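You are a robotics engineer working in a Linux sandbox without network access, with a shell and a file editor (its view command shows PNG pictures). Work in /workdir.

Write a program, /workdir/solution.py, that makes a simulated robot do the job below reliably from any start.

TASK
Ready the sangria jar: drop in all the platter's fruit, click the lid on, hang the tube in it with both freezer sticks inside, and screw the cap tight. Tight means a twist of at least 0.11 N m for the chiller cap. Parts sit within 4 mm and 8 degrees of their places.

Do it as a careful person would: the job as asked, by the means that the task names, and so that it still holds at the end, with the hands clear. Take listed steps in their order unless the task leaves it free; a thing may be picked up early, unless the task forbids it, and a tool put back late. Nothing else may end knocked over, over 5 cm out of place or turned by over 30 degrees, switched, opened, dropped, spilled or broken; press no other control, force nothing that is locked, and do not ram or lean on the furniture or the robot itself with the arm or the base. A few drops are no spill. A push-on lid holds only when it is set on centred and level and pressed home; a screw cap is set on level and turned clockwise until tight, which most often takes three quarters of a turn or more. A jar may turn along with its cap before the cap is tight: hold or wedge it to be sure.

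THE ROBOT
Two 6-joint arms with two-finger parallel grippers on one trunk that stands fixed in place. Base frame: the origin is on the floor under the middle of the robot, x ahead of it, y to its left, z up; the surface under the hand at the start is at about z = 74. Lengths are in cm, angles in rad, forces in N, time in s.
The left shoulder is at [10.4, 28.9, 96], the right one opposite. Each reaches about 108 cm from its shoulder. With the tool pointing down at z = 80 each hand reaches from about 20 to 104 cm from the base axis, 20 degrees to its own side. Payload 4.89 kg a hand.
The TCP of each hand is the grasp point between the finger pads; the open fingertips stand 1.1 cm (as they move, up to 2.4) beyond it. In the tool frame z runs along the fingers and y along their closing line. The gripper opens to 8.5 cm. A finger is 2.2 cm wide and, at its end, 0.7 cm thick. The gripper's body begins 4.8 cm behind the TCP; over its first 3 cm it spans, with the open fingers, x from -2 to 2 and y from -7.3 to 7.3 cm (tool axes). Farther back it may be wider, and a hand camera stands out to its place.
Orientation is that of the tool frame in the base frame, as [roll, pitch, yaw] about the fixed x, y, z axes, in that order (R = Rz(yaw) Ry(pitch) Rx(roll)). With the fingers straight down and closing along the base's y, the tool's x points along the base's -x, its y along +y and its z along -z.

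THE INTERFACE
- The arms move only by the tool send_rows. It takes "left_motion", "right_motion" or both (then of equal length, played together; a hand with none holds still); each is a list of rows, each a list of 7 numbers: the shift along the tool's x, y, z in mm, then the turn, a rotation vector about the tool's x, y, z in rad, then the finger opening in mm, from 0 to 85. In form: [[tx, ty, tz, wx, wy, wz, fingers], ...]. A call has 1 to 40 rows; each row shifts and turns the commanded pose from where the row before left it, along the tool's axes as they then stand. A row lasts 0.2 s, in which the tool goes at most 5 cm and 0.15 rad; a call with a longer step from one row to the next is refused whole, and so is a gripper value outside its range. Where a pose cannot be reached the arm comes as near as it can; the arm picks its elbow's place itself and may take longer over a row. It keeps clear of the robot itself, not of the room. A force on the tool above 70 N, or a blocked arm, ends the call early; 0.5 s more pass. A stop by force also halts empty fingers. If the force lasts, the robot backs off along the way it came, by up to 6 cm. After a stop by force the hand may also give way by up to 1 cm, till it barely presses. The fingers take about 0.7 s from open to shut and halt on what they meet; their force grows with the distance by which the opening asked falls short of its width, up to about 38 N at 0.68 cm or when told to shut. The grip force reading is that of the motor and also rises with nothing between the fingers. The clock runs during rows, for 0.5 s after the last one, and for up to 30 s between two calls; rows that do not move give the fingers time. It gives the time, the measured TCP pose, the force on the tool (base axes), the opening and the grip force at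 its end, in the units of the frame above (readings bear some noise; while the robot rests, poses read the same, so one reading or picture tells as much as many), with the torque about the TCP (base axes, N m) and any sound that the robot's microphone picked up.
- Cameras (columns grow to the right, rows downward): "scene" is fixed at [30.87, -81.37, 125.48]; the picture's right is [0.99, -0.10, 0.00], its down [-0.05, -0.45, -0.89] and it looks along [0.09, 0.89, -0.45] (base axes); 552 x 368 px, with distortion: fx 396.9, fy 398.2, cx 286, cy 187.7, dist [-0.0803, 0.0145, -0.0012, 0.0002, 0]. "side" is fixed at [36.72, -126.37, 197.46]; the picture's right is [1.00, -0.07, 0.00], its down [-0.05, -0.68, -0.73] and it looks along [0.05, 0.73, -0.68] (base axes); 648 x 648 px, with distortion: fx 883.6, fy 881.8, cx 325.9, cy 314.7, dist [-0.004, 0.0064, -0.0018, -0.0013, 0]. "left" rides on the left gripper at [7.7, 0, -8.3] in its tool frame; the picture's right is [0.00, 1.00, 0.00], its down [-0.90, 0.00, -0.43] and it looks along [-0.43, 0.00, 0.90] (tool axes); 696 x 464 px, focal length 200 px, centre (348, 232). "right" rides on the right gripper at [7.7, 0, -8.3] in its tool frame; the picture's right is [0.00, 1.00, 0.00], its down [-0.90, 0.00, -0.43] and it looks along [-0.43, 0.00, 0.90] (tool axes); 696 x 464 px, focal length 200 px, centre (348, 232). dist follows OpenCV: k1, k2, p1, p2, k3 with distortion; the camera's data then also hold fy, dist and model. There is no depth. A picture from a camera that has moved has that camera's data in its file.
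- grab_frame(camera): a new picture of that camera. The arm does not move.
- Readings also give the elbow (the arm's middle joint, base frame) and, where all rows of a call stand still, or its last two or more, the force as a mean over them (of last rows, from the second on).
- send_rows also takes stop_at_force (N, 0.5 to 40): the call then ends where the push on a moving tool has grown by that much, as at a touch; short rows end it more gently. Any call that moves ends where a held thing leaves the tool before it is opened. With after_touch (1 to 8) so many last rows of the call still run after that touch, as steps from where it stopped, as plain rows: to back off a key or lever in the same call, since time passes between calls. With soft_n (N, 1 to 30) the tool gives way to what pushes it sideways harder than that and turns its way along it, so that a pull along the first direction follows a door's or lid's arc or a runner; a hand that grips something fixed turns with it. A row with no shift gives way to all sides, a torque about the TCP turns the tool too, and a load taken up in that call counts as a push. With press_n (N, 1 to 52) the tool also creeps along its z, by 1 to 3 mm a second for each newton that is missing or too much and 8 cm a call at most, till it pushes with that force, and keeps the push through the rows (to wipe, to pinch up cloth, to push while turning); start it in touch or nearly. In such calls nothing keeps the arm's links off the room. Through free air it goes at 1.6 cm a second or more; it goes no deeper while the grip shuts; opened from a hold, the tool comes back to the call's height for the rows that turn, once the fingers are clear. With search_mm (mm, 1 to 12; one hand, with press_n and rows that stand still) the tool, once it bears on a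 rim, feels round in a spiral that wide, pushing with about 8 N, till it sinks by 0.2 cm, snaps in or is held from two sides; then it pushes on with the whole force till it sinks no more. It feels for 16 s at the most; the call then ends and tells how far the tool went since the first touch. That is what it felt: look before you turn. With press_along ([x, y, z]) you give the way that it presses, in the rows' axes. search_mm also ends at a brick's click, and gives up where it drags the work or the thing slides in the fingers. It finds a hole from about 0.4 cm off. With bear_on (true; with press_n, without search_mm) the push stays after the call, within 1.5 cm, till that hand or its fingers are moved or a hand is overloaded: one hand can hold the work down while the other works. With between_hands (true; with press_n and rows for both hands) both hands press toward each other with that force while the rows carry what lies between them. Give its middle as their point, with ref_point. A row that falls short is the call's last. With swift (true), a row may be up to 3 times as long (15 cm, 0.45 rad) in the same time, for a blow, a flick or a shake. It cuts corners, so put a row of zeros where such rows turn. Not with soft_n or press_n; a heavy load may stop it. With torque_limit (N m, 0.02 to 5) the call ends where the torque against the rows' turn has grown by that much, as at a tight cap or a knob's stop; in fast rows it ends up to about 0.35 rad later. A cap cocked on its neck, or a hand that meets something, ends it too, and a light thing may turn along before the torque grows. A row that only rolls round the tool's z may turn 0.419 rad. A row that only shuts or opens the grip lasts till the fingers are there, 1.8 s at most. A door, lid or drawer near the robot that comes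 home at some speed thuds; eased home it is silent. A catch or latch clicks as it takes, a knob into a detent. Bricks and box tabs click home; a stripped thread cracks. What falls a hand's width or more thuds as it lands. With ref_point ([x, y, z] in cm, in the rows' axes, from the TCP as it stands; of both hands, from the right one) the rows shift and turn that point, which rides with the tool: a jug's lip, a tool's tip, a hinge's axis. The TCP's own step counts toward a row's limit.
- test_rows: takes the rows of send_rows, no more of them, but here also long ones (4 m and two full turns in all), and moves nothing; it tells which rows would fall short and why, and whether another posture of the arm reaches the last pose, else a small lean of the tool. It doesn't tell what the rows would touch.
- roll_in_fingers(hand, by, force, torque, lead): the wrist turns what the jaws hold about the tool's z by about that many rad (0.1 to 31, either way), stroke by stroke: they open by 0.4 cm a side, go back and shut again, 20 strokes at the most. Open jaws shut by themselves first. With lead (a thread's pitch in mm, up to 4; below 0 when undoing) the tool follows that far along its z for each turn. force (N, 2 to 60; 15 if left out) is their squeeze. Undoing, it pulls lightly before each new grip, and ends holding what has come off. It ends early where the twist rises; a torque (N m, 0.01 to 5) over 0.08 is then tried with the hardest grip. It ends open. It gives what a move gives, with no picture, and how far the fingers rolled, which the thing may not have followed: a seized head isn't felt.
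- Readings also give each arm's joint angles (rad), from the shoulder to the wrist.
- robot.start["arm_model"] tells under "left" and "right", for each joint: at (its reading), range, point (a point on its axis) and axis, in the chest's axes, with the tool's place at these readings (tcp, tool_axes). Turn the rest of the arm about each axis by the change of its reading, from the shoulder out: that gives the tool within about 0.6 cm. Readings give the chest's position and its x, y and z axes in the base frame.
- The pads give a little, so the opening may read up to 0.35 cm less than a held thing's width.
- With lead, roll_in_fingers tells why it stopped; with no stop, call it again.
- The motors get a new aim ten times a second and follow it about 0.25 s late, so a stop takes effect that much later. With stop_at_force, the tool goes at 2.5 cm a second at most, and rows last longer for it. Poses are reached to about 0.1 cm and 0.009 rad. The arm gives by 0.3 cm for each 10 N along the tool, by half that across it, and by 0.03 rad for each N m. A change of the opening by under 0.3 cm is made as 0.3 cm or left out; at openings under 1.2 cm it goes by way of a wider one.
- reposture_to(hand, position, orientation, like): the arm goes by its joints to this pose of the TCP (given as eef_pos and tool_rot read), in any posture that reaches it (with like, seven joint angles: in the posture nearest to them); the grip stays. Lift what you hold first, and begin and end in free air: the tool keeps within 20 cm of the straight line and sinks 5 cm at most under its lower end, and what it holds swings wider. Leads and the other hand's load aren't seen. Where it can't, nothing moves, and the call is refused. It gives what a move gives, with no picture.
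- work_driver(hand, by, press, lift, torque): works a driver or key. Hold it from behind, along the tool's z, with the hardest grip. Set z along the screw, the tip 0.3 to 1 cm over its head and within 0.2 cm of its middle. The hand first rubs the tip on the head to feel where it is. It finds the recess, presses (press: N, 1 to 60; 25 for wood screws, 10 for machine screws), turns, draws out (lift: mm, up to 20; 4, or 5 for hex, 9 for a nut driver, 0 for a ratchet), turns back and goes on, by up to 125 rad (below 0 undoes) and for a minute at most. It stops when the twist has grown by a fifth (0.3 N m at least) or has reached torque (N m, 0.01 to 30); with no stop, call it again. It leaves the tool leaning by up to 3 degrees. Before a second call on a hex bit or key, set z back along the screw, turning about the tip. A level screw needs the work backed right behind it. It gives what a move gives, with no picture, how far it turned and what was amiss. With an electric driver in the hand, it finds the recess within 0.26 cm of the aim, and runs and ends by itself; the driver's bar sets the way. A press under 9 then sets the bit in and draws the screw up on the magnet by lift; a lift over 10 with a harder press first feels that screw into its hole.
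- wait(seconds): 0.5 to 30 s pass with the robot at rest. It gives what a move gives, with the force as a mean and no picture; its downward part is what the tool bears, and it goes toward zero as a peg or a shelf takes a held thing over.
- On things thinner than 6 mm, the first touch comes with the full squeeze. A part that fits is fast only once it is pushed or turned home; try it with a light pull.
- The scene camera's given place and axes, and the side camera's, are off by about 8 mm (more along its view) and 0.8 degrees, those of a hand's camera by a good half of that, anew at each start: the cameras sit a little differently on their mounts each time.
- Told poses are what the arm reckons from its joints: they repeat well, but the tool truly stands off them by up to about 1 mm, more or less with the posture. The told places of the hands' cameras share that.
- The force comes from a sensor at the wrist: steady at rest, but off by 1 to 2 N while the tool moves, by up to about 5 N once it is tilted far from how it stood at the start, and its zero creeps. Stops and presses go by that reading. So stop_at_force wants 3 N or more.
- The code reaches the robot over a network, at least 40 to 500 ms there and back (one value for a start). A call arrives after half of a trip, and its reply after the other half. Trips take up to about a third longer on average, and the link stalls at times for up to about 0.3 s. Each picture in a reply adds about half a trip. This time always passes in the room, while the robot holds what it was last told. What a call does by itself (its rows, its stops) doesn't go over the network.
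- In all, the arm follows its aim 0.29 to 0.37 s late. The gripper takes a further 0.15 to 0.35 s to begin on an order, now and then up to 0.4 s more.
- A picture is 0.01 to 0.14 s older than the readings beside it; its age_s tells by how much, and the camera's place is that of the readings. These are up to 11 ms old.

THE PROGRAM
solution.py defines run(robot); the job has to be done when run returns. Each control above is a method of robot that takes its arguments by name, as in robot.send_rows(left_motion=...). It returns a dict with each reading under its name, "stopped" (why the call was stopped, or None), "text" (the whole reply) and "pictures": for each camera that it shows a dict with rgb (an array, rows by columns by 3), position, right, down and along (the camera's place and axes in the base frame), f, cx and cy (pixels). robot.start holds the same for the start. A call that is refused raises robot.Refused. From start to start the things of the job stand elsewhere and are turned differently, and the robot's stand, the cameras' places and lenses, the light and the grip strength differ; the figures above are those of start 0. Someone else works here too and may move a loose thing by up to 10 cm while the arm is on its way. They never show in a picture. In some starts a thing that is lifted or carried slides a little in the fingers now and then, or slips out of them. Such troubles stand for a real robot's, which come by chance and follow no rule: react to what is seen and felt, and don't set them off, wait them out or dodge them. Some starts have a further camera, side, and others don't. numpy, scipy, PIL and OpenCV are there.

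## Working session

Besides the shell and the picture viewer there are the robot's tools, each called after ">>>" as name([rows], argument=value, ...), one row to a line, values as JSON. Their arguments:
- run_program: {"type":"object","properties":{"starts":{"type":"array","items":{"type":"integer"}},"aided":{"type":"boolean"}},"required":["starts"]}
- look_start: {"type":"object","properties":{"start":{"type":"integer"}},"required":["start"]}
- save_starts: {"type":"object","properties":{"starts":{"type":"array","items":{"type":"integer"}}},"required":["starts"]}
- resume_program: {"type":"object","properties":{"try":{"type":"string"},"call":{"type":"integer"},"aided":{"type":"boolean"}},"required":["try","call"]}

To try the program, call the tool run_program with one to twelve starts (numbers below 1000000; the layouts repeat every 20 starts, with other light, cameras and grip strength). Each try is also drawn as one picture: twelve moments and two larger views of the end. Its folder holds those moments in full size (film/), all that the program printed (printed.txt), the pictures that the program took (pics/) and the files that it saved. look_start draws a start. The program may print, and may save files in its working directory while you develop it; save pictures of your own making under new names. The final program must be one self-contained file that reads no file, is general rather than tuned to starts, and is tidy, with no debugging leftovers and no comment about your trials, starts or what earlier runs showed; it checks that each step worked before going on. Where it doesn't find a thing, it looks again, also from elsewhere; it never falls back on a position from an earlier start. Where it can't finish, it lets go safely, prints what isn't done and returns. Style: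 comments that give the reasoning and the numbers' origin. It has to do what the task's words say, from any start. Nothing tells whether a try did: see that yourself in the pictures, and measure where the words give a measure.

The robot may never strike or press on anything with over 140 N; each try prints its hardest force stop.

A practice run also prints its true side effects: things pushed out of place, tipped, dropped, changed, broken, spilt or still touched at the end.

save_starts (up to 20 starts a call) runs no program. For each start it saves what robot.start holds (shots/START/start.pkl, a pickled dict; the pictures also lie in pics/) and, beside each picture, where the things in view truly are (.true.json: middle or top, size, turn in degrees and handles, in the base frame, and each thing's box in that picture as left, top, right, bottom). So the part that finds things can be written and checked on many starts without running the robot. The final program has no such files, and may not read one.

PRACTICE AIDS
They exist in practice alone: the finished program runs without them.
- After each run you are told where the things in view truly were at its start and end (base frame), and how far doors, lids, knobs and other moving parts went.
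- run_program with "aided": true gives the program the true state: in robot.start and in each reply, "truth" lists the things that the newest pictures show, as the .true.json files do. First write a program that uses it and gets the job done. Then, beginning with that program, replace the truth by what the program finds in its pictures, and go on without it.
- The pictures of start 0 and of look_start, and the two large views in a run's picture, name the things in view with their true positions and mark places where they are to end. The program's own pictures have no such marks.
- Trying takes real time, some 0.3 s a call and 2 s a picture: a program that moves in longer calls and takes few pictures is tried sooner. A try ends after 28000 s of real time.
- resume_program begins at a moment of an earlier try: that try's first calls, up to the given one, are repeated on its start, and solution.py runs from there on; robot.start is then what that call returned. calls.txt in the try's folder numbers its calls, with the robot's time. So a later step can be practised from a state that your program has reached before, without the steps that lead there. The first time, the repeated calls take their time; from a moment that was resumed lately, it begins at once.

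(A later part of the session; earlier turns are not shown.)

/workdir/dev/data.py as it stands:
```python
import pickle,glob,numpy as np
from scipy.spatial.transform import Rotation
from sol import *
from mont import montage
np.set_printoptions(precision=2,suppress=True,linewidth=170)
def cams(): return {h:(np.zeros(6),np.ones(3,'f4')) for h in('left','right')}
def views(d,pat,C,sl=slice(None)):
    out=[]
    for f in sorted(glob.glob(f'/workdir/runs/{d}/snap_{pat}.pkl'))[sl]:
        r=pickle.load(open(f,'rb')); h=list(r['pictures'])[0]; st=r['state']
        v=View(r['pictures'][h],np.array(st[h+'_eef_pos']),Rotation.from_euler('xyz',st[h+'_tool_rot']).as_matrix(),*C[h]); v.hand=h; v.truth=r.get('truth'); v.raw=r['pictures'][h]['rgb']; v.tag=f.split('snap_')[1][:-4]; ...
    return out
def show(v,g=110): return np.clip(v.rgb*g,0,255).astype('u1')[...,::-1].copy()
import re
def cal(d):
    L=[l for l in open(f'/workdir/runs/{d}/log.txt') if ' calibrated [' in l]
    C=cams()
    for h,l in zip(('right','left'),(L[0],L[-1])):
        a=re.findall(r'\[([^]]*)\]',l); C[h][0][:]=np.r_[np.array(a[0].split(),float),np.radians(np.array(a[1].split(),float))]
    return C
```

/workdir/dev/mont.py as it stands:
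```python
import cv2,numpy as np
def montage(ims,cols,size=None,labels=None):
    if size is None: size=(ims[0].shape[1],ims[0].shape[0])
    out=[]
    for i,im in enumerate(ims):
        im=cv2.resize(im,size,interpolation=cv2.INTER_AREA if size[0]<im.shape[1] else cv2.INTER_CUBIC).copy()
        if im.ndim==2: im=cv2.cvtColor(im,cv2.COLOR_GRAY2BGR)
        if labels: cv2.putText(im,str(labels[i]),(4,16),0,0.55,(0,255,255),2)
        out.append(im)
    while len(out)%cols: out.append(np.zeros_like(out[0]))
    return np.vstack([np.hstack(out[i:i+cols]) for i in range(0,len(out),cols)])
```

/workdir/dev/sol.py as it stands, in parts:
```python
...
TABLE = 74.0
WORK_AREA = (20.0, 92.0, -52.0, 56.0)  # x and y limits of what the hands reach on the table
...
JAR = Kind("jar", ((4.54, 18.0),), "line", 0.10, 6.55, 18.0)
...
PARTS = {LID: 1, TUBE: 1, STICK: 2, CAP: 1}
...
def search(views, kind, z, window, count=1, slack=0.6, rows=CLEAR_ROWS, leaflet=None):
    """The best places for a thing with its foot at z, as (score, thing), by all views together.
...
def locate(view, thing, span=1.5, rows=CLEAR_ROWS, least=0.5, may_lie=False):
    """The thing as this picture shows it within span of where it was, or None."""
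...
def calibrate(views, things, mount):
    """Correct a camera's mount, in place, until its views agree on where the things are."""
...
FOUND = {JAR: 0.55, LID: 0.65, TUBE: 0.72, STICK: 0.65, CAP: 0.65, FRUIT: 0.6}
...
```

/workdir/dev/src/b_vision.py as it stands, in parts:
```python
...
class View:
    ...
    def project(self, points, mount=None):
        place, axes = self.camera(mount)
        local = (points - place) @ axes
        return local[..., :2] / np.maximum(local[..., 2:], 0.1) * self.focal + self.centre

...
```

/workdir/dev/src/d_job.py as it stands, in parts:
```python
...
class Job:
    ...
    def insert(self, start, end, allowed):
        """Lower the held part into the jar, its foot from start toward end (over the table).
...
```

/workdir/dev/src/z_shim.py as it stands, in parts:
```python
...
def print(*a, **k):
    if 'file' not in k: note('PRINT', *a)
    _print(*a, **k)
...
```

>>> run_program(starts=[2,3,5,6,7,8], aided=true)

```text
start 2: the program ran to its end; ended at 574 s after 352 calls; force stops 0; side effects: none; picture: runs/026_start2/film.png
truly, at the start (base frame, cm): sangria jar middle [38.0, 1.0, 83.0], turned 166.0 degrees; orange chunk middle [35.8, 31.0, 75.7], turned -140.0 degrees; orange chunk middle [42.0, 17.4, 75.7], turned 102.0 degrees; orange chunk middle [49.0, 23.3, 75.7], turned -129.0 degrees; apple chunk middle [35.7, 25.0, 75.7], turned 78.0 degrees; apple chunk middle [42.9, 30.7, 75.7], turned 61.0 degrees; small strawberry middle [35.1, 17.9, 75.9], turned -170.0 degrees; small strawberry middle [42.3, 23.8, 75.9], turned -99.0 degrees; small strawberry middle [49.6, 30.8, 75.9], turned 40.0 degrees; chiller tube middle [27.5, -28.0, 79.3], turned -45.0 degrees; freezer stick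 middle [57.4, -30.2, 76.4], turned -67.0 degrees; freezer stick middle [45.0, -28.3, 76.4], turned 112.0 degrees; jar lid middle [41.9, -16.6, 75.6], turned -94.0 degrees; chiller cap middle [56.5, -7.1, 75.4], turned -14.0 degrees; leaflet middle [73.7, -3.7, 87.3], turned -93.0 degrees; fruit platter middle [42.3, 24.1, 74.7], turned -97.0 degrees
truly, at the end (base frame, cm): sangria jar middle [38.0, 1.0, 83.0], turned 166.0 degrees; orange chunk middle [35.8, 31.0, 75.7], turned -140.0 degrees; orange chunk middle [42.0, 17.4, 75.7], turned 102.0 degrees; orange chunk middle [49.0, 23.3, 75.7], turned -129.0 degrees; apple chunk middle [35.7, 25.0, 75.7], turned 78.0 degrees; apple chunk middle [42.9, 30.7, 75.7], turned 61.0 degrees; small strawberry middle [35.1, 17.9, 75.9], turned -170.0 degrees; small strawberry middle [42.3, 23.8, 75.9], turned -99.0 degrees; small strawberry middle [49.6, 30.8, 75.9], turned 40.0 degrees; chiller tube middle [38.0, 0.9, 90.5], turned -76.0 degrees; freezer stick middle [38.0, 0.8, 92.8], turned -45.0 degrees; freezer stick middle [38.0, 0.8, 88.0], turned -101.0 degrees; jar lid middle [38.0, 0.9, 92.8], turned -126.0 degrees; chiller cap middle [38.0, 0.9, 95.5], turned -44.0 degrees; spritzer glass middle [33.5, -57.5, 78.2], turned -90.0 degrees; fruit platter middle [42.3, 24.1, 74.7], turned -97.0 degrees
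trying again: injected
trying again: injected
the jar is ready

start 3: the program ran to its end; ended at 1084 s after 690 calls; force stops 0; side effects: none; picture: runs/026_start3/film.png
truly, at the start (base frame, cm): sangria jar middle [49.8, -0.6, 83.0], turned -109.0 degrees; orange chunk middle [34.7, 33.5, 75.7], turned -147.0 degrees; orange chunk middle [39.1, 19.2, 75.7], turned 95.0 degrees; orange chunk middle [46.7, 24.1, 75.7], turned -136.0 degrees; apple chunk middle [33.8, 27.5, 75.7], turned 71.0 degrees; apple chunk middle [41.7, 32.3, 75.7], turned 54.0 degrees; small strawberry middle [32.3, 20.6, 75.9], turned -177.0 degrees; small strawberry middle [40.2, 25.5, 75.9], turned -107.0 degrees; small strawberry middle [48.3, 31.5, 75.9], turned 32.0 degrees; chiller tube middle [53.4, -20.0, 79.3], turned 143.0 degrees; freezer stick middle [33.4, 0.0, 76.4], turned 70.0 degrees; freezer stick middle [46.1, -27.4, 76.4], turned 126.0 degrees; jar lid middle [31.9, -10.5, 75.6], turned -20.0 degrees; chiller cap middle [38.1, -26.7, 75.4], turned 0.0 degrees; leaflet middle [73.1, 0.6, 87.3], turned -86.0 degrees; fruit platter middle [40.2, 25.8, 74.7], turned -104.0 degrees
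truly, at the end (base frame, cm): sangria jar middle [49.8, -0.6, 83.0], turned -109.0 degrees; orange chunk middle [34.7, 33.5, 75.7], turned -147.0 degrees; orange chunk middle [39.1, 19.2, 75.7], turned 95.0 degrees; orange chunk middle [46.7, 24.1, 75.7], turned -136.0 degrees; apple chunk middle [33.8, 27.5, 75.7], turned 71.0 degrees; apple chunk middle [41.7, 32.3, 75.7], turned 54.0 degrees; small strawberry middle [32.3, 20.6, 75.9], turned -177.0 degrees; small strawberry middle [40.2, 25.5, 75.9], turned -107.0 degrees; small strawberry middle [48.3, 31.5, 75.9], turned 32.0 degrees; chiller tube middle [53.4, -20.0, 79.3], turned 143.0 degrees; freezer stick middle [33.4, 0.0, 76.4], turned 70.0 degrees; freezer stick middle [46.1, -27.4, 76.4], turned 126.0 degrees; jar lid middle [31.9, -10.5, 75.6], turned -20.0 degrees; chiller cap middle [38.1, -26.7, 75.4], turned 0.0 degrees; fruit platter middle [40.2, 25.8, 74.7], turned -104.0 degrees; spritzer glass middle [33.5, -57.5, 78.2], turned -90.0 degrees
trying again: the right camera could not be calibrated
trying again: the right camera could not be calibrated
trying again: the right camera could not be calibrated
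trying again: the right camera could not be calibrated
trying again: the right camera could not be calibrated
trying again: the right camera could not be calibrated
trying again: the right camera could not be calibrated
trying again: the right camera could not be calibrated
not done: finding the things, the fruit, the lid, the tube, the freezer sticks, setting the cap on, tightening the cap

start 5: the program ran to its end; ended at 888 s after 435 calls; force stops 0; side effects: none; picture: runs/026_start5/film.png
truly, at the start (base frame, cm): sangria jar middle [46.3, 6.4, 83.0], turned 179.0 degrees; orange chunk middle [36.2, 35.8, 75.7], turned -111.0 degrees; orange chunk middle [48.2, 27.0, 75.7], turned 131.0 degrees; orange chunk middle [51.4, 35.5, 75.7], turned -100.0 degrees; apple chunk middle [39.0, 30.5, 75.7], turned 107.0 degrees; apple chunk middle [42.4, 39.0, 75.7], turned 91.0 degrees; small strawberry middle [41.9, 24.0, 75.9], turned -140.0 degrees; small strawberry middle [45.3, 32.7, 75.9], turned -70.0 degrees; small strawberry middle [48.2, 42.4, 75.9], turned 69.0 degrees; chiller tube middle [41.4, -17.6, 79.3], turned 9.0 degrees; freezer stick middle [28.5, -8.7, 76.4], turned 157.0 degrees; freezer stick middle [33.7, -31.6, 76.4], turned -22.0 degrees; jar lid middle [31.4, 5.3, 75.6], turned -161.0 degrees; chiller cap middle [57.2, -8.1, 75.4], turned -72.0 degrees; fruit platter middle [45.2, 33.0, 74.7], turned -67.0 degrees; leaflet middle [74.3, -5.4, 87.3], turned -89.0 degrees
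truly, at the end (base frame, cm): sangria jar middle [46.2, 6.4, 83.0], turned 179.0 degrees; orange chunk middle [36.2, 35.8, 75.7], turned -111.0 degrees; orange chunk middle [48.2, 27.0, 75.7], turned 131.0 degrees; orange chunk middle [51.4, 35.5, 75.7], turned -100.0 degrees; apple chunk middle [39.0, 30.5, 75.7], turned 107.0 degrees; apple chunk middle [42.4, 39.0, 75.7], turned 91.0 degrees; small strawberry middle [41.9, 24.0, 75.9], turned -140.0 degrees; small strawberry middle [45.3, 32.7, 75.9], turned -70.0 degrees; small strawberry middle [48.2, 42.4, 75.9], turned 69.0 degrees; chiller tube middle [46.2, 6.4, 90.5], turned -17.0 degrees; freezer stick middle [46.2, 6.4, 88.0], turned -161.0 degrees; freezer stick middle [46.1, 6.5, 92.8], turned -112.0 degrees; jar lid middle [46.2, 6.4, 92.8], turned -122.0 degrees; chiller cap middle [46.2, 6.4, 95.5], turned -102.0 degrees; spritzer glass middle [33.5, -52.5, 78.2], turned -90.0 degrees; spritzer glass middle [44.5, -52.5, 78.2], turned -90.0 degrees
trying again: the left hand does not reach [ 39.1 -15.5 104. ]
trying again: injected
trying again: the freezer stick can't be stood up
the jar is ready

start 6: the program ran to its end; ended at 1087 s after 478 calls; force stops 0; side effects: none; picture: runs/026_start6/film.png
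truly, at the start (base frame, cm): sangria jar middle [50.3, -4.3, 83.0], turned -121.0 degrees; orange chunk middle [45.5, 31.2, 75.7], turned -148.0 degrees; orange chunk middle [49.7, 16.8, 75.7], turned 94.0 degrees; orange chunk middle [57.4, 21.7, 75.7], turned -137.0 degrees; apple chunk middle [44.6, 25.2, 75.7], turned 70.0 degrees; apple chunk middle [52.5, 29.9, 75.7], turned 53.0 degrees; small strawberry middle [43.0, 18.3, 75.9], turned -178.0 degrees; small strawberry middle [50.9, 23.2, 75.9], turned -107.0 degrees; small strawberry middle [59.1, 29.1, 75.9], turned 31.0 degrees; chiller tube middle [64.2, -0.1, 79.3], turned 123.0 degrees; freezer stick middle [65.1, -6.3, 76.4], turned 124.0 degrees; freezer stick middle [36.8, 5.4, 76.4], turned -108.0 degrees; jar lid middle [61.2, -32.1, 75.6], turned 80.0 degrees; chiller cap middle [46.0, -21.7, 75.4], turned -119.0 degrees; leaflet middle [78.9, -9.0, 87.3], turned -90.0 degrees; fruit platter middle [51.0, 23.5, 74.7], turned -105.0 degrees
truly, at the end (base frame, cm): sangria jar middle [50.3, -4.3, 83.0], turned -122.0 degrees; orange chunk middle [45.5, 31.2, 75.7], turned -148.0 degrees; orange chunk middle [49.7, 16.8, 75.7], turned 94.0 degrees; orange chunk middle [57.4, 21.7, 75.7], turned -137.0 degrees; apple chunk middle [44.6, 25.2, 75.7], turned 70.0 degrees; apple chunk middle [52.5, 29.9, 75.7], turned 53.0 degrees; small strawberry middle [43.0, 18.3, 75.9], turned -178.0 degrees; small strawberry middle [50.9, 23.2, 75.9], turned -107.0 degrees; small strawberry middle [59.1, 29.1, 75.9], turned 31.0 degrees; chiller tube middle [64.7, 7.0, 75.8], turned 33.0 degrees; freezer stick middle [65.1, -6.3, 76.4], turned 124.0 degrees; freezer stick middle [36.8, 5.4, 76.4],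 turned -108.0 degrees; jar lid middle [50.3, -4.3, 92.8], turned 98.0 degrees; chiller cap middle [46.0, -21.7, 75.4], turned -119.0 degrees; spritzer glass middle [38.5, -57.5, 78.2], turned -90.0 degrees; spritzer glass middle [49.5, -57.5, 78.2], turned -90.0 degrees
trying again: injected
trying again: the tube did not meet the table as expected
trying again: the tube did not meet the table as expected
trying again: the tube did not meet the table as expected
trying again: the right hand does not reach [ 64.1   8.1 100. ]
trying again: the tube did not meet the table as expected
trying again: the right hand does not reach [ 64.1   7.9 100. ]
trying again: the tube did not meet the table as expected
not done: the tube, the freezer sticks, setting the cap on, tightening the cap

start 7: the program ran to its end; ended at 633 s after 365 calls; force stops 0; side effects: none; picture: runs/026_start7/film.png
truly, at the start (base frame, cm): sangria jar middle [55.2, 5.7, 83.0], turned 115.0 degrees; orange chunk middle [50.7, 39.8, 75.7], turned -144.0 degrees; orange chunk middle [56.0, 25.8, 75.7], turned 99.0 degrees; orange chunk middle [63.3, 31.3, 75.7], turned -132.0 degrees; apple chunk middle [50.2, 33.8, 75.7], turned 74.0 degrees; apple chunk middle [57.7, 39.1, 75.7], turned 58.0 degrees; small strawberry middle [49.1, 26.8, 75.9], turned -173.0 degrees; small strawberry middle [56.7, 32.2, 75.9], turned -103.0 degrees; small strawberry middle [64.4, 38.7, 75.9], turned 36.0 degrees; chiller tube middle [65.6, -31.3, 79.3], turned 179.0 degrees; freezer stick middle [56.3, -15.3, 76.4], turned -153.0 degrees; freezer stick middle [69.3, 3.1, 76.4], turned -118.0 degrees; jar lid middle [39.7, 4.2, 75.6], turned -3.0 degrees; chiller cap middle [45.0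, -23.0, 75.4], turned -104.0 degrees; fruit platter middle [56.7, 32.5, 74.7], turned -100.0 degrees; leaflet middle [83.6, -11.0, 87.3], turned -91.0 degrees
truly, at the end (base frame, cm): sangria jar middle [55.2, 5.7, 83.0], turned 115.0 degrees; orange chunk middle [50.7, 39.8, 75.7], turned -144.0 degrees; orange chunk middle [56.0, 25.8, 75.7], turned 99.0 degrees; orange chunk middle [63.3, 31.3, 75.7], turned -132.0 degrees; apple chunk middle [50.2, 33.8, 75.7], turned 74.0 degrees; apple chunk middle [57.7, 39.1, 75.7], turned 58.0 degrees; small strawberry middle [49.1, 26.8, 75.9], turned -173.0 degrees; small strawberry middle [56.7, 32.2, 75.9], turned -103.0 degrees; small strawberry middle [64.4, 38.7, 75.9], turned 36.0 degrees; chiller tube middle [55.3, 5.7, 90.5], turned 113.0 degrees; freezer stick middle [55.4, 5.8, 92.8], turned 166.0 degrees; freezer stick middle [55.2, 5.6, 88.0], turned -92.0 degrees; jar lid middle [55.2, 5.7, 92.8], turned 40.0 degrees; chiller cap middle [55.2, 5.7, 95.5], turned -141.0 degrees; spritzer glass middle [43.5, -52.5, 78.2], turned -90.0 degrees; spritzer glass middle [54.5, -52.5, 78.2], turned -90.0 degrees
trying again: injected
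trying again: injected
the jar is ready

start 8: the program ran to its end; ended at 1106 s after 598 calls; force stops 0; side effects: none; picture: runs/026_start8/film.png
truly, at the start (base frame, cm): sangria jar middle [57.3, 5.1, 83.0], turned -125.0 degrees; orange chunk middle [37.0, 39.8, 75.7], turned -138.0 degrees; orange chunk middle [43.7, 26.4, 75.7], turned 104.0 degrees; orange chunk middle [50.4, 32.6, 75.7], turned -127.0 degrees; apple chunk middle [37.1, 33.8, 75.7], turned 80.0 degrees; apple chunk middle [44.0, 39.8, 75.7], turned 63.0 degrees; small strawberry middle [36.7, 26.7, 75.9], turned -167.0 degrees; small strawberry middle [43.7, 32.9, 75.9], turned -97.0 degrees; small strawberry middle [50.7, 40.1, 75.9], turned 42.0 degrees; chiller tube middle [34.5, -0.8, 79.3], turned 114.0 degrees; freezer stick middle [45.1, -22.1, 76.4], turned 52.0 degrees; freezer stick middle [40.8, 1.7, 76.4], turned 38.0 degrees; jar lid middle [39.4, -12.1, 75.6], turned -80.0 degrees; chiller cap middle [35.2, -24.1, 75.4], turned 61.0 degrees; fruit platter middle [43.7, 33.2, 74.7], turned -94.0 degrees; leaflet middle [78.9, -4.0, 87.3], turned -90.0 degrees
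truly, at the end (base frame, cm): sangria jar middle [57.3, 5.1, 83.0], turned -125.0 degrees; orange chunk middle [37.0, 39.8, 75.7], turned -138.0 degrees; orange chunk middle [43.7, 26.4, 75.7], turned 104.0 degrees; orange chunk middle [50.4, 32.6, 75.7], turned -127.0 degrees; apple chunk middle [37.1, 33.8, 75.7], turned 80.0 degrees; apple chunk middle [44.0, 39.8, 75.7], turned 63.0 degrees; small strawberry middle [36.7, 26.7, 75.9], turned -167.0 degrees; small strawberry middle [43.7, 32.9, 75.9], turned -97.0 degrees; small strawberry middle [50.7, 40.1, 75.9], turned 42.0 degrees; chiller tube middle [34.5, -0.8, 79.3], turned 114.0 degrees; freezer stick middle [45.1, -22.1, 76.4], turned 52.0 degrees; freezer stick middle [40.8, 1.7, 76.4], turned 38.0 degrees; jar lid middle [39.4, -12.1, 75.6], turned -80.0 degrees; chiller cap middle [35.2, -24.1, 75.4], turned 61.0 degrees; spritzer glass middle [38.5, -52.5, 78.2], turned -90.0 degrees; fruit platter middle [43.7, 33.2, 74.7], turned -94.0 degrees
trying again: the right camera could not be calibrated
trying again: the right camera could not be calibrated
trying again: the right camera could not be calibrated
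trying again: the right camera could not be calibrated
trying again: the right camera could not be calibrated
trying again: the right camera could not be calibrated
trying again: the right camera could not be calibrated
trying again: the right camera could not be calibrated
not done: finding the things, the fruit, the lid, the tube, the freezer sticks, setting the cap on, tightening the cap
```

```bash
cd /workdir; for s in 3 8; do echo == $s; grep -v "  > " runs/026_start$s/log.txt | cut -c1-200 | head -24; done; for s in 5 6; do echo == $s; grep -v "  > \|locate\|find \|calib\|leaflet\|   lying" runs/026_start$s/log.txt | cut -c1-160 | head -48; done
```

```text
== 3
21 find jar (0.58 [50.15  0.2  83.  ]) (0.45 [41.15 10.7  83.  ])
21 leaflet 0.96 Leaflet(middle=array([64.05, -0.25]), angle=np.float64(0.05999999999999983))
21 find lid (0.99 [ 31.85 -10.6   75.6 ])
21 find tube (0.91 [ 53.6  -20.35  79.3 ]) (0.46 [37.85 18.35 79.3 ])
21 find freezer stick (1.00 [33.35  0.35 76.4 ]) (0.97 [ 45.95 -27.85  76.4 ])
21 find cap (0.99 [ 38.   -27.25  75.45])
42    locate jar 0.72 0.33 [50.2  -0.97 74.  ]
42    locate jar 0.64 0.47 [50.17 -0.78 74.  ]
42    locate jar 0.66 0.42 [49.87 -0.21 74.  ]
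42    locate jar 0.67 0.39 [49.59 -0.39 74.  ]
65 find jar (0.65 [49.85 -0.1  83.  ]) (0.47 [40.1 10.7 83. ]) (0.46 [64.4 -7.3 83. ])
65 find lid (0.99 [ 31.85 -10.45  75.6 ])
65 find tube (0.94 [ 53.6  -20.05  79.3 ]) (0.51 [63.5  1.7 79.3]) (0.47 [ 64.85 -14.05  79.3 ]) (0.46 [32.  -8.8 79.3])
65 find freezer stick (1.00 [33.5  0.5 76.4]) (0.98 [ 46.1 -27.7  76.4])
65 find cap (0.93 [ 37.85 -27.1   75.45])
85    locate jar 0.71 0.34 [50.03 -0.81 74.  ]
85    locate jar 0.69 0.39 [50.26 -0.69 74.  ]
85    locate jar 0.75 0.35 [50.04 -0.21 74.  ]
85    locate jar 0.77 0.30 [49.55 -0.44 74.  ]
109 find jar (0.58 [50.   0.2 83. ])
109 find lid (0.99 [ 31.7 -10.6  75.6])
109 find tube (0.85 [ 53.45 -20.35  79.3 ])
109 find freezer stick (0.99 [33.2   0.35 76.4 ]) (0.98 [ 45.95 -27.85  76.4 ])
109 find cap (0.98 [ 38.15 -27.25  75.45])
== 8
25 find jar (0.71 [56.6  5.3 83. ])
25 leaflet 0.88 Leaflet(middle=array([69.45, -3.7 ]), angle=np.float64(0.019999999999999907))
25 find lid (0.98 [ 39.05 -12.85  75.6 ])
25 find tube (0.99 [33.95 -1.   79.3 ]) (0.67 [68.6 -1.9 79.3]) (0.64 [ 69.35 -18.4   79.3 ]) (0.60 [47.15 23.9  79.3 ])
25 find freezer stick (0.98 [40.4   1.55 76.4 ]) (0.98 [ 44.45 -23.05  76.4 ])
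25 find cap (0.98 [ 34.7  -25.    75.45]) (0.46 [51.5  23.45 75.45])
49    locate jar 0.70 0.38 [56.82  5.38 74.  ]
49    locate jar 0.68 0.39 [57.02  4.85 74.  ]
49    locate jar 0.62 0.38 [57.68  4.56 74.  ]
49    locate jar 0.53 0.34 [58.14  5.47 74.  ]
78 find jar (0.48 [ 68.15 -11.05  83.  ]) (0.46 [56.6   4.55 83.  ])
102 find jar (0.66 [56.9  5.  83. ])
102 find lid (0.98 [ 39.05 -13.    75.6 ])
102 find tube (0.98 [33.95 -1.3  79.3 ]) (0.61 [43.85 30.8  79.3 ]) (0.60 [ 69.65 -18.55  79.3 ]) (0.57 [48.2 24.8 79.3])
102 find freezer stick (0.97 [40.4  1.4 76.4]) (0.97 [ 44.6 -23.2  76.4])
102 find cap (0.98 [ 34.55 -25.3   75.45]) (0.49 [40.1  33.8  75.45])
127    locate jar 0.60 0.21 [56.83  5.38 74.  ]
127    locate jar 0.62 0.46 [56.99  4.51 74.  ]
127    locate jar 0.61 0.35 [57.42  4.73 74.  ]
127    locate jar 0.56 0.31 [58.16  5.44 74.  ]
127 PRINT trying again: the right camera could not be calibrated
158 find jar (0.71 [56.75  5.3  83.  ])
158 find lid (0.98 [ 39.05 -12.85  75.6 ])
158 find tube (0.99 [33.95 -1.   79.3 ]) (0.66 [68.6 -1.9 79.3]) (0.64 [ 69.35 -18.55  79.3 ]) (0.59 [47.   24.35 79.3 ])
== 5
129 chosen grip the lid 0.00 ([31.37  5.34 77.8 ] 0.05 0.00)
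157 in hand lid 0.66 [ 0.   -0.04  0.05] [ 0.7  -0.    0.01]
166 insert lid True 17.29 [0.3, 0.1, 1.7]
169 lid press snap 90.83
173 lid pull -6.30 90.87
186 chosen grip the tube 0.00 ([ 41.29 -17.59  85.3 ] -0.04 0.00)
210 PRINT trying again: the left hand does not reach [ 39.1 -15.5 104. ]
296 chosen grip the tube 0.00 ([ 40.86 -17.6   85.3 ] -0.02 0.00)
320 in hand tube 1.00 [-0.08 -0.01  0.  ] [0.54 0.   0.  ]
335 insert tube True 11.35 [-0.4, 1.2, 1.1]
347 chosen grip the freezer stick 0.10 ([ 33.77 -31.47  79.6 ] 0.98 0.00)
376 INJECT freezer stick [ 36.4  -28.59  81.5 ] 0.71 -0.80
381 PRINT trying again: injected
447 chosen grip the freezer stick 0.00 ([28.49 -8.7  79.6 ] -0.00 0.00)
473 in hand freezer stick 0.80 [ 0.04  0.02 -0.05] [-0.65  0.    0.  ]
484 insert freezer stick False 19.17 [0.4, -0.3, 0.3]
491 bore 2 0.17 0.59
498 chosen grip the freezer stick 3.07 ([ 38.  -26.8  76.7] 0.65 0.00)
517 chosen put the freezer stick down -5.00 ([29.9  -1.67 76.69] -0.01 -0.00)
536 set aside freezer stick [32.36 -1.61 75.24] [-1.    0.01 -0.01] 1.00
548 chosen grip the freezer stick 3.00 ([29.96 -1.44 76.7 ] 0.00 0.00)
566 chosen put the freezer stick down -5.00 ([ 31.04 -20.12  76.76] 0.02 -0.00)
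584 set aside freezer stick [ 28.59 -20.23  75.18] [1.   0.02 0.  ] 0.80
591 chosen grip the freezer stick 3.00 ([ 30.84 -20.04  76.7 ] 0.00 0.00)
610 chosen put the freezer stick down -5.00 ([ 30.99 -20.13  76.73] 0.02 -0.00)
627 set aside freezer stick [ 33.44 -20.14  75.22] [-1.   -0.02 -0.  ] 1.20
634 chosen grip the freezer stick 3.00 ([ 31.04 -19.89  76.7 ] 0.00 0.00)
654 chosen put the freezer stick down -5.00 ([ 31.01 -20.13  76.74] 0.02 -0.00)
671 set aside freezer stick [ 33.46 -20.11  75.21] [-1.   -0.02 -0.  ] 1.20
675 PRINT trying again: the freezer stick can't be stood up
743 chosen grip the freezer stick 0.00 ([ 32.33 -20.05  76.95] 0.00 -0.80)
762 chosen put the freezer stick down -5.00 ([ 39.72 -17.69  77.44] 0.03 0.77)
781 set aside freezer stick [ 41.45 -17.66  74.09] [ 0. -0.  1.] 3.10
789 chosen grip the freezer stick 0.00 ([ 41.52 -17.65  79.6 ] -0.02 0.00)
817 in hand freezer stick 0.85 [-0.01  0.03  0.02] [-0.01  0.    0.  ]
828 insert freezer stick False 19.20 [0.1, -0.4, -0.2]
834 bore 1 0.46 1.74
840 chosen grip the cap 0.00 ([57.2  -8.09 77.4 ] -0.04 0.00)
867 in hand cap 0.66 [-0.02  0.02  0.03] [-0.42 -0.    0.  ]
876 insert cap True 20.02 [0.1, 0.7, 0.3]
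888 PRINT the jar is ready
== 6
132 chosen grip the lid 0.11 ([ 61.24 -32.16  77.8 ] -1.07 0.00)
161 in hand lid 0.82 [ 0.03 -0.   -0.02] [-0.12  0.    0.  ]
169 insert lid True 17.34 [0.1, 0.0, 0.6]
172 lid press snap 90.94
177 lid pull -6.40 90.95
188 chosen grip the tube 0.00 ([64.1  -0.11 85.3 ] 0.03 0.00)
215 INJECT tube [63.93  6.2  86.  ] -0.90 0.80
221 PRINT trying again: injected
288 chosen grip the tube 0.20 ([63.84  7.94 76.95] 1.96 -0.80)
308 chosen put the tube down -4.05 ([ 54.96 -18.79  80.5 ] 0.55 0.72)
335 PRINT trying again: the tube did not meet the table as expected
431 chosen grip the tube 0.20 ([63.84  8.09 76.95] 1.96 -0.80)
452 chosen put the tube down -3.84 ([ 54.97 -18.79  80.38] 0.55 0.72)
479 PRINT trying again: the tube did not meet the table as expected
575 chosen grip the tube 0.20 ([63.99  7.94 76.95] 1.96 -0.80)
597 chosen put the tube down -3.91 ([ 54.9  -18.83  80.2 ] 0.55 0.73)
624 PRINT trying again: the tube did not meet the table as expected
715 chosen grip the tube 0.20 ([64.14  8.08 76.95] 1.96 -0.80)
722 PRINT trying again: the right hand does not reach [ 64.1   8.1 100. ]
793 chosen grip the tube 0.20 ([64.29  8.09 76.95] 1.96 -0.80)
814 chosen put the tube down -3.87 ([ 54.99 -18.77  80.34] 0.55 0.72)
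841 PRINT trying again: the tube did not meet the table as expected
932 chosen grip the tube 0.20 ([64.14  7.93 76.95] 1.96 -0.80)
939 PRINT trying again: the right hand does not reach [ 64.1   7.9 100. ]
1010 chosen grip the tube 0.20 ([64.29  8.08 76.95] 1.96 -0.80)
1030 chosen put the tube down -4.05 ([ 54.93 -18.81  80.43] 0.55 0.73)
1058 PRINT trying again: the tube did not meet the table as expected
1086 PRINT not done: the tube, the freezer sticks, setting the cap on, tightening the cap
```

```bash
cd /workdir/dev; cat > /tmp/v1.py <<'E'
import sys; sys.path.insert(0,'/workdir/dev')
from data import *
ims=[]
for d,j in (('026_start3',(49.8,-.6)),('026_start8',(57.3,5.1)),('026_start7',(55.2,5.7))):
    C=cams(); vs=views(d,'*',C,slice(0,9))
    for v in [vs[2],vs[4]]+vs[5:7]:
        p=v.project(np.array([*j,92.])); r=75
        x,y=int(p[0]),int(p[1])
        a=cv2.getRectSubPix(v.raw,(2*r,2*r),(x,y))[...,::-1]
        ims.append(cv2.resize(a,None,fx=2.2,fy=2.2,interpolation=cv2.INTER_CUBIC))
cv2.imwrite('/tmp/m.png',np.vstack([np.hstack(ims[i:i+4]) for i in (0,4,8)]))
E
python /tmp/v1.py; awk '$1>=305 && $1<=345' ../runs/026_start6/log.txt | cut -c1-250;  awk '$1>=712 && $1<=722' ../runs/026_start6/log.txt | cut -c1-250
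```

```text
305   > #162 pick.take.grip l [63.87, 8.04, 76.95] [3.142, -0.801, -1.178] w 3.18 44.90 F [-0.6, 1.6, 1.7] M 0.03  
308   > #163 set_aside.rise.move l [63.84, 7.99, 108.77] [3.14, -0.799, -1.179] w 3.18 45.00 F [-0.5, 1.3, -0.1] M -0.01  
308   > test every row is in reach
308 chosen put the tube down -4.05 ([ 54.96 -18.79  80.5 ] 0.55 0.72)
313   > #165 pick.set_aside.move l [54.98, -18.85, 108.72] [3.136, 0.725, -2.595] w 3.18 44.80 F [1.0, 1.4, 0.1] M -0.01  
317   > #166 pick.set_aside.lower l [55.06, -18.85, 102.19] [-3.137, 0.73, -2.59] w 3.18 45.10 F [0.8, 1.3, 0.6] M -0.02  
326   > #167 pick.set_aside.lower l [55.07, -18.87, 102.07] [-3.137, 0.73, -2.59] w 3.18 45.00 F [0.9, 1.5, 0.2] M -0.03  
335   > #168 pick.set_aside.lower l [55.07, -18.86, 102.06] [-3.137, 0.73, -2.59] w 3.18 44.50 F [1.0, 1.6, 0.4] M -0.04  
335 PRINT trying again: the tube did not meet the table as expected
336   > #169 travel.rise.move l [55.07, -18.86, 108.83] [3.14, 0.724, -2.595] w 3.18 44.70 F [0.8, 1.1, -0.3] M -0.01  
341   > #170 let_go.travel.move l [63.78, 8.12, 108.83] [3.141, -0.805, -1.178] w 3.18 44.60 F [-0.8, 1.4, 0.5] M 0.01  
714   > #317 look_over.travel.move r [68.69, 6.84, 102.0] [3.14, 0.0, -3.14] w 8.47 0.10 F [0.0, 0.4, -0.7] M 0.00  
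715   > pic 76 look_over
715    lying tube 0.96 0.16 [64.55  7.09 75.85] [-0.38  0.92  0.  ]
715   > test every row is in reach
715 chosen grip the tube 0.20 ([64.14  8.08 76.95] 1.96 -0.80)
719   > #321 pick.take.move r [66.69, 7.32, 101.1] [3.135, -0.33, -2.309] w 5.00 0.00 F [-1.0, 1.0, -0.7] M 0.05  
720   > #322 pick.take.move r [66.43, 7.21, 100.97] [3.141, -0.351, -2.253] w 5.00 0.00 F [-1.3, 1.3, -1.0] M 0.06  
722   > #323 pick.take.move r [66.14, 7.14, 100.82] [-3.138, -0.37, -2.194] w 5.00 0.20 F [-1.3, 1.7, -0.9] M 0.08  
722 PRINT trying again: the right hand does not reach [ 64.1   8.1 100. ]
```

View /tmp/m.png

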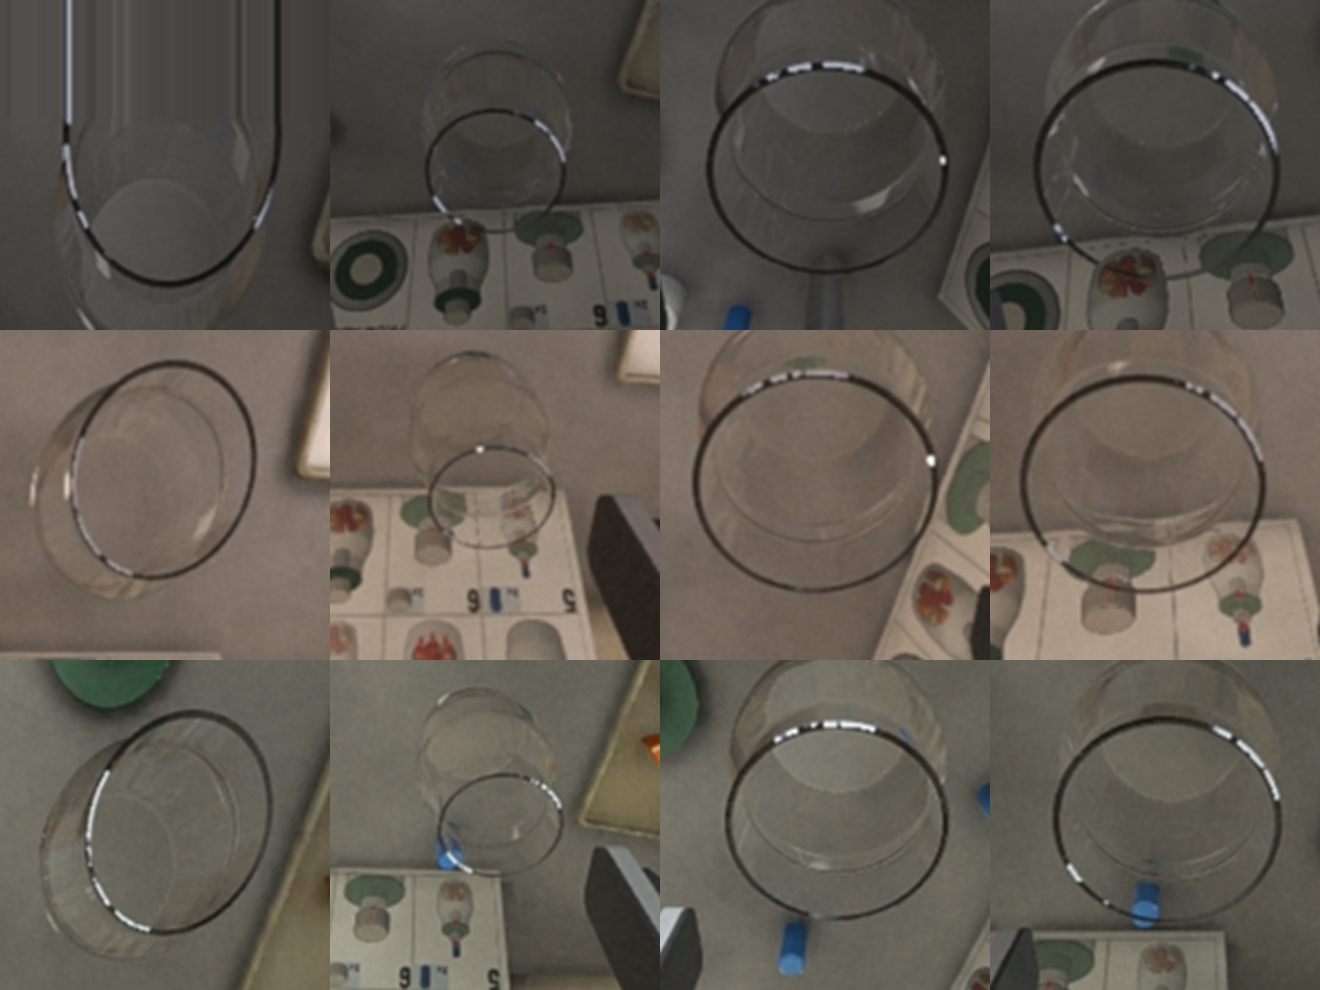

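```bash
cd /workdir/dev; sed -n '163,169p' ../runs/026_start6/calls.txt | cut -c1-400; grep -h calibrated ../runs/*/log.txt | grep -v PRINT | awk '{print}' | sed 's/.*calibrated \[\([^]]*\)\].*/\1/' | sort -u | awk '{print $3}' | sort -n | tr '\n' ' '; cat > /tmp/c1.py <<'E'
import sys; sys.path.insert(0,'/workdir/dev')
from data import *
import sol
for d,o in (('026_start3',0),('026_start3',9),('026_start8',0),('026_start8',9),('026_start7',0)):
    C=cams(); vs=views(d,'*',C,slice(o,o+9)); sw=vs[:5]; cl=[v for v in vs[5:] if 'prepare' in v.tag]
    m=C['right'][0]
    parts=[t for k,n in PARTS.items() for s,t in search(sw,k,TABLE,WORK_AREA,n) if s>FOUND[k]]
    print(d,'before',[(round(float(s),2),t.foot[:2]) for s,t in search(sw,JAR,TABLE,WORK_AREA,2)])
    n=calibrate(sw,parts,m); print('  rough',n,m[:3],np.degrees(m[3:]))
    f=search(sw,JAR,TABLE,WORK_AREA,2); print('  after',[(round(float(s),2),t.foot[:2]) for s,t in f])
    sol.note=lambda *a: print('   ',*[round(float(x),2) if isinstance(x,(float,np.floating)) else x for x in a[1:4]],end=';')
    [locate(v,f[0][1],2.) for v in cl]
    sol.note=lambda *a:None
    n=calibrate(sw+cl,parts+[f[0][1]],m); print('\n  full',n,m[:3],np.degrees(m[3:]))
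E
python /tmp/c1.py
```

```text
163 308.1 s send_rows
164 308.9 s test_rows
165 313.2 s send_rows
166 316.9 s send_rows
167 326.0 s send_rows
168 334.8 s send_rows
169 336.2 s send_rows
-0.97 -0.88 -0.88 -0.59 -0.52 -0.52 -0.4 -0.36 -0.34 -0.34 -0.25 -0.25 -0.23 -0.22 -0.18 -0.14 -0.14 -0.13 -0.13 -0.03 -0. 0.06 0.1 0.12 0.14 0.17 0.19 0.25 0.39 0.4 0.4 0.56 0.72 0.81 026_start3 before [(0.58, array([50.15,  0.2 ])), (0.45, array([41.15, 10.7 ]))]
  rough 19 [ 0.05 -0.24  1.23] [-0.09  0.54 -0.05]
  after [(0.87, array([49.85, -0.55])), (0.43, array([65.75, -7.3 ]))]
    jar 1.0 0.91;    jar 1.0 0.8;    jar 0.96 0.74;    jar 1.0 0.82;
  full 39 [ 0.07 -0.14  1.28] [-0.07  0.42 -0.06]
026_start3 before [(0.65, array([49.85, -0.1 ])), (0.47, array([40.1, 10.7]))]
  rough 19 [-0.03 -0.16  1.19] [ 0.09  0.42 -0.01]
  after [(0.62, array([49.55, -0.85])), (0.44, array([39.65, 10.1 ]))]
    jar 1.0 0.85;    jar 1.0 0.82;    jar 0.98 0.81;    jar 1.0 0.79;
  full 38 [ 0.04 -0.14  1.27] [ 0.02  0.4  -0.02]
026_start8 before [(0.71, array([56.6,  5.3])), (0.43, array([ 69.05, -10.45]))]
  rough 17 [-0.75  0.29  1.21] [0.1  0.57 0.19]
  after [(0.95, array([57.35,  5.15])), (0.4, array([ 69.5, -10.3]))]
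    jar 1.0 0.94;    jar 1.0 0.93;    jar 0.97 0.88;    jar 1.0 0.7;
  full 33 [-0.6   0.34  1.24] [-0.04  0.55  0.17]
026_start8 before [(0.48, array([ 68.15, -11.05])), (0.46, array([56.6 ,  4.55]))]
  rough 18 [-0.7   0.31  1.31] [-0.03  0.52  0.15]
  after [(0.48, array([57.35,  5.  ])), (0.46, array([ 68.3 , -11.05]))]

  full 19 [-0.7   0.3   1.31] [-0.04  0.53  0.15]
026_start7 before [(0.84, array([55.55,  6.5 ])), (0.44, array([73.55, -8.05]))]
  rough 17 [ 0.35 -0.17  0.16] [-0.27 -0.11 -0.73]
  after [(0.89, array([55.25,  5.75])), (0.44, array([73.1, -8.2]))]
    jar 0.98 0.95;    jar 1.0 0.79;    jar 0.97 0.84;    jar 0.9 0.8;
  full 32 [ 0.32 -0.43  0.1 ] [-0.25  0.11 -0.57]
```

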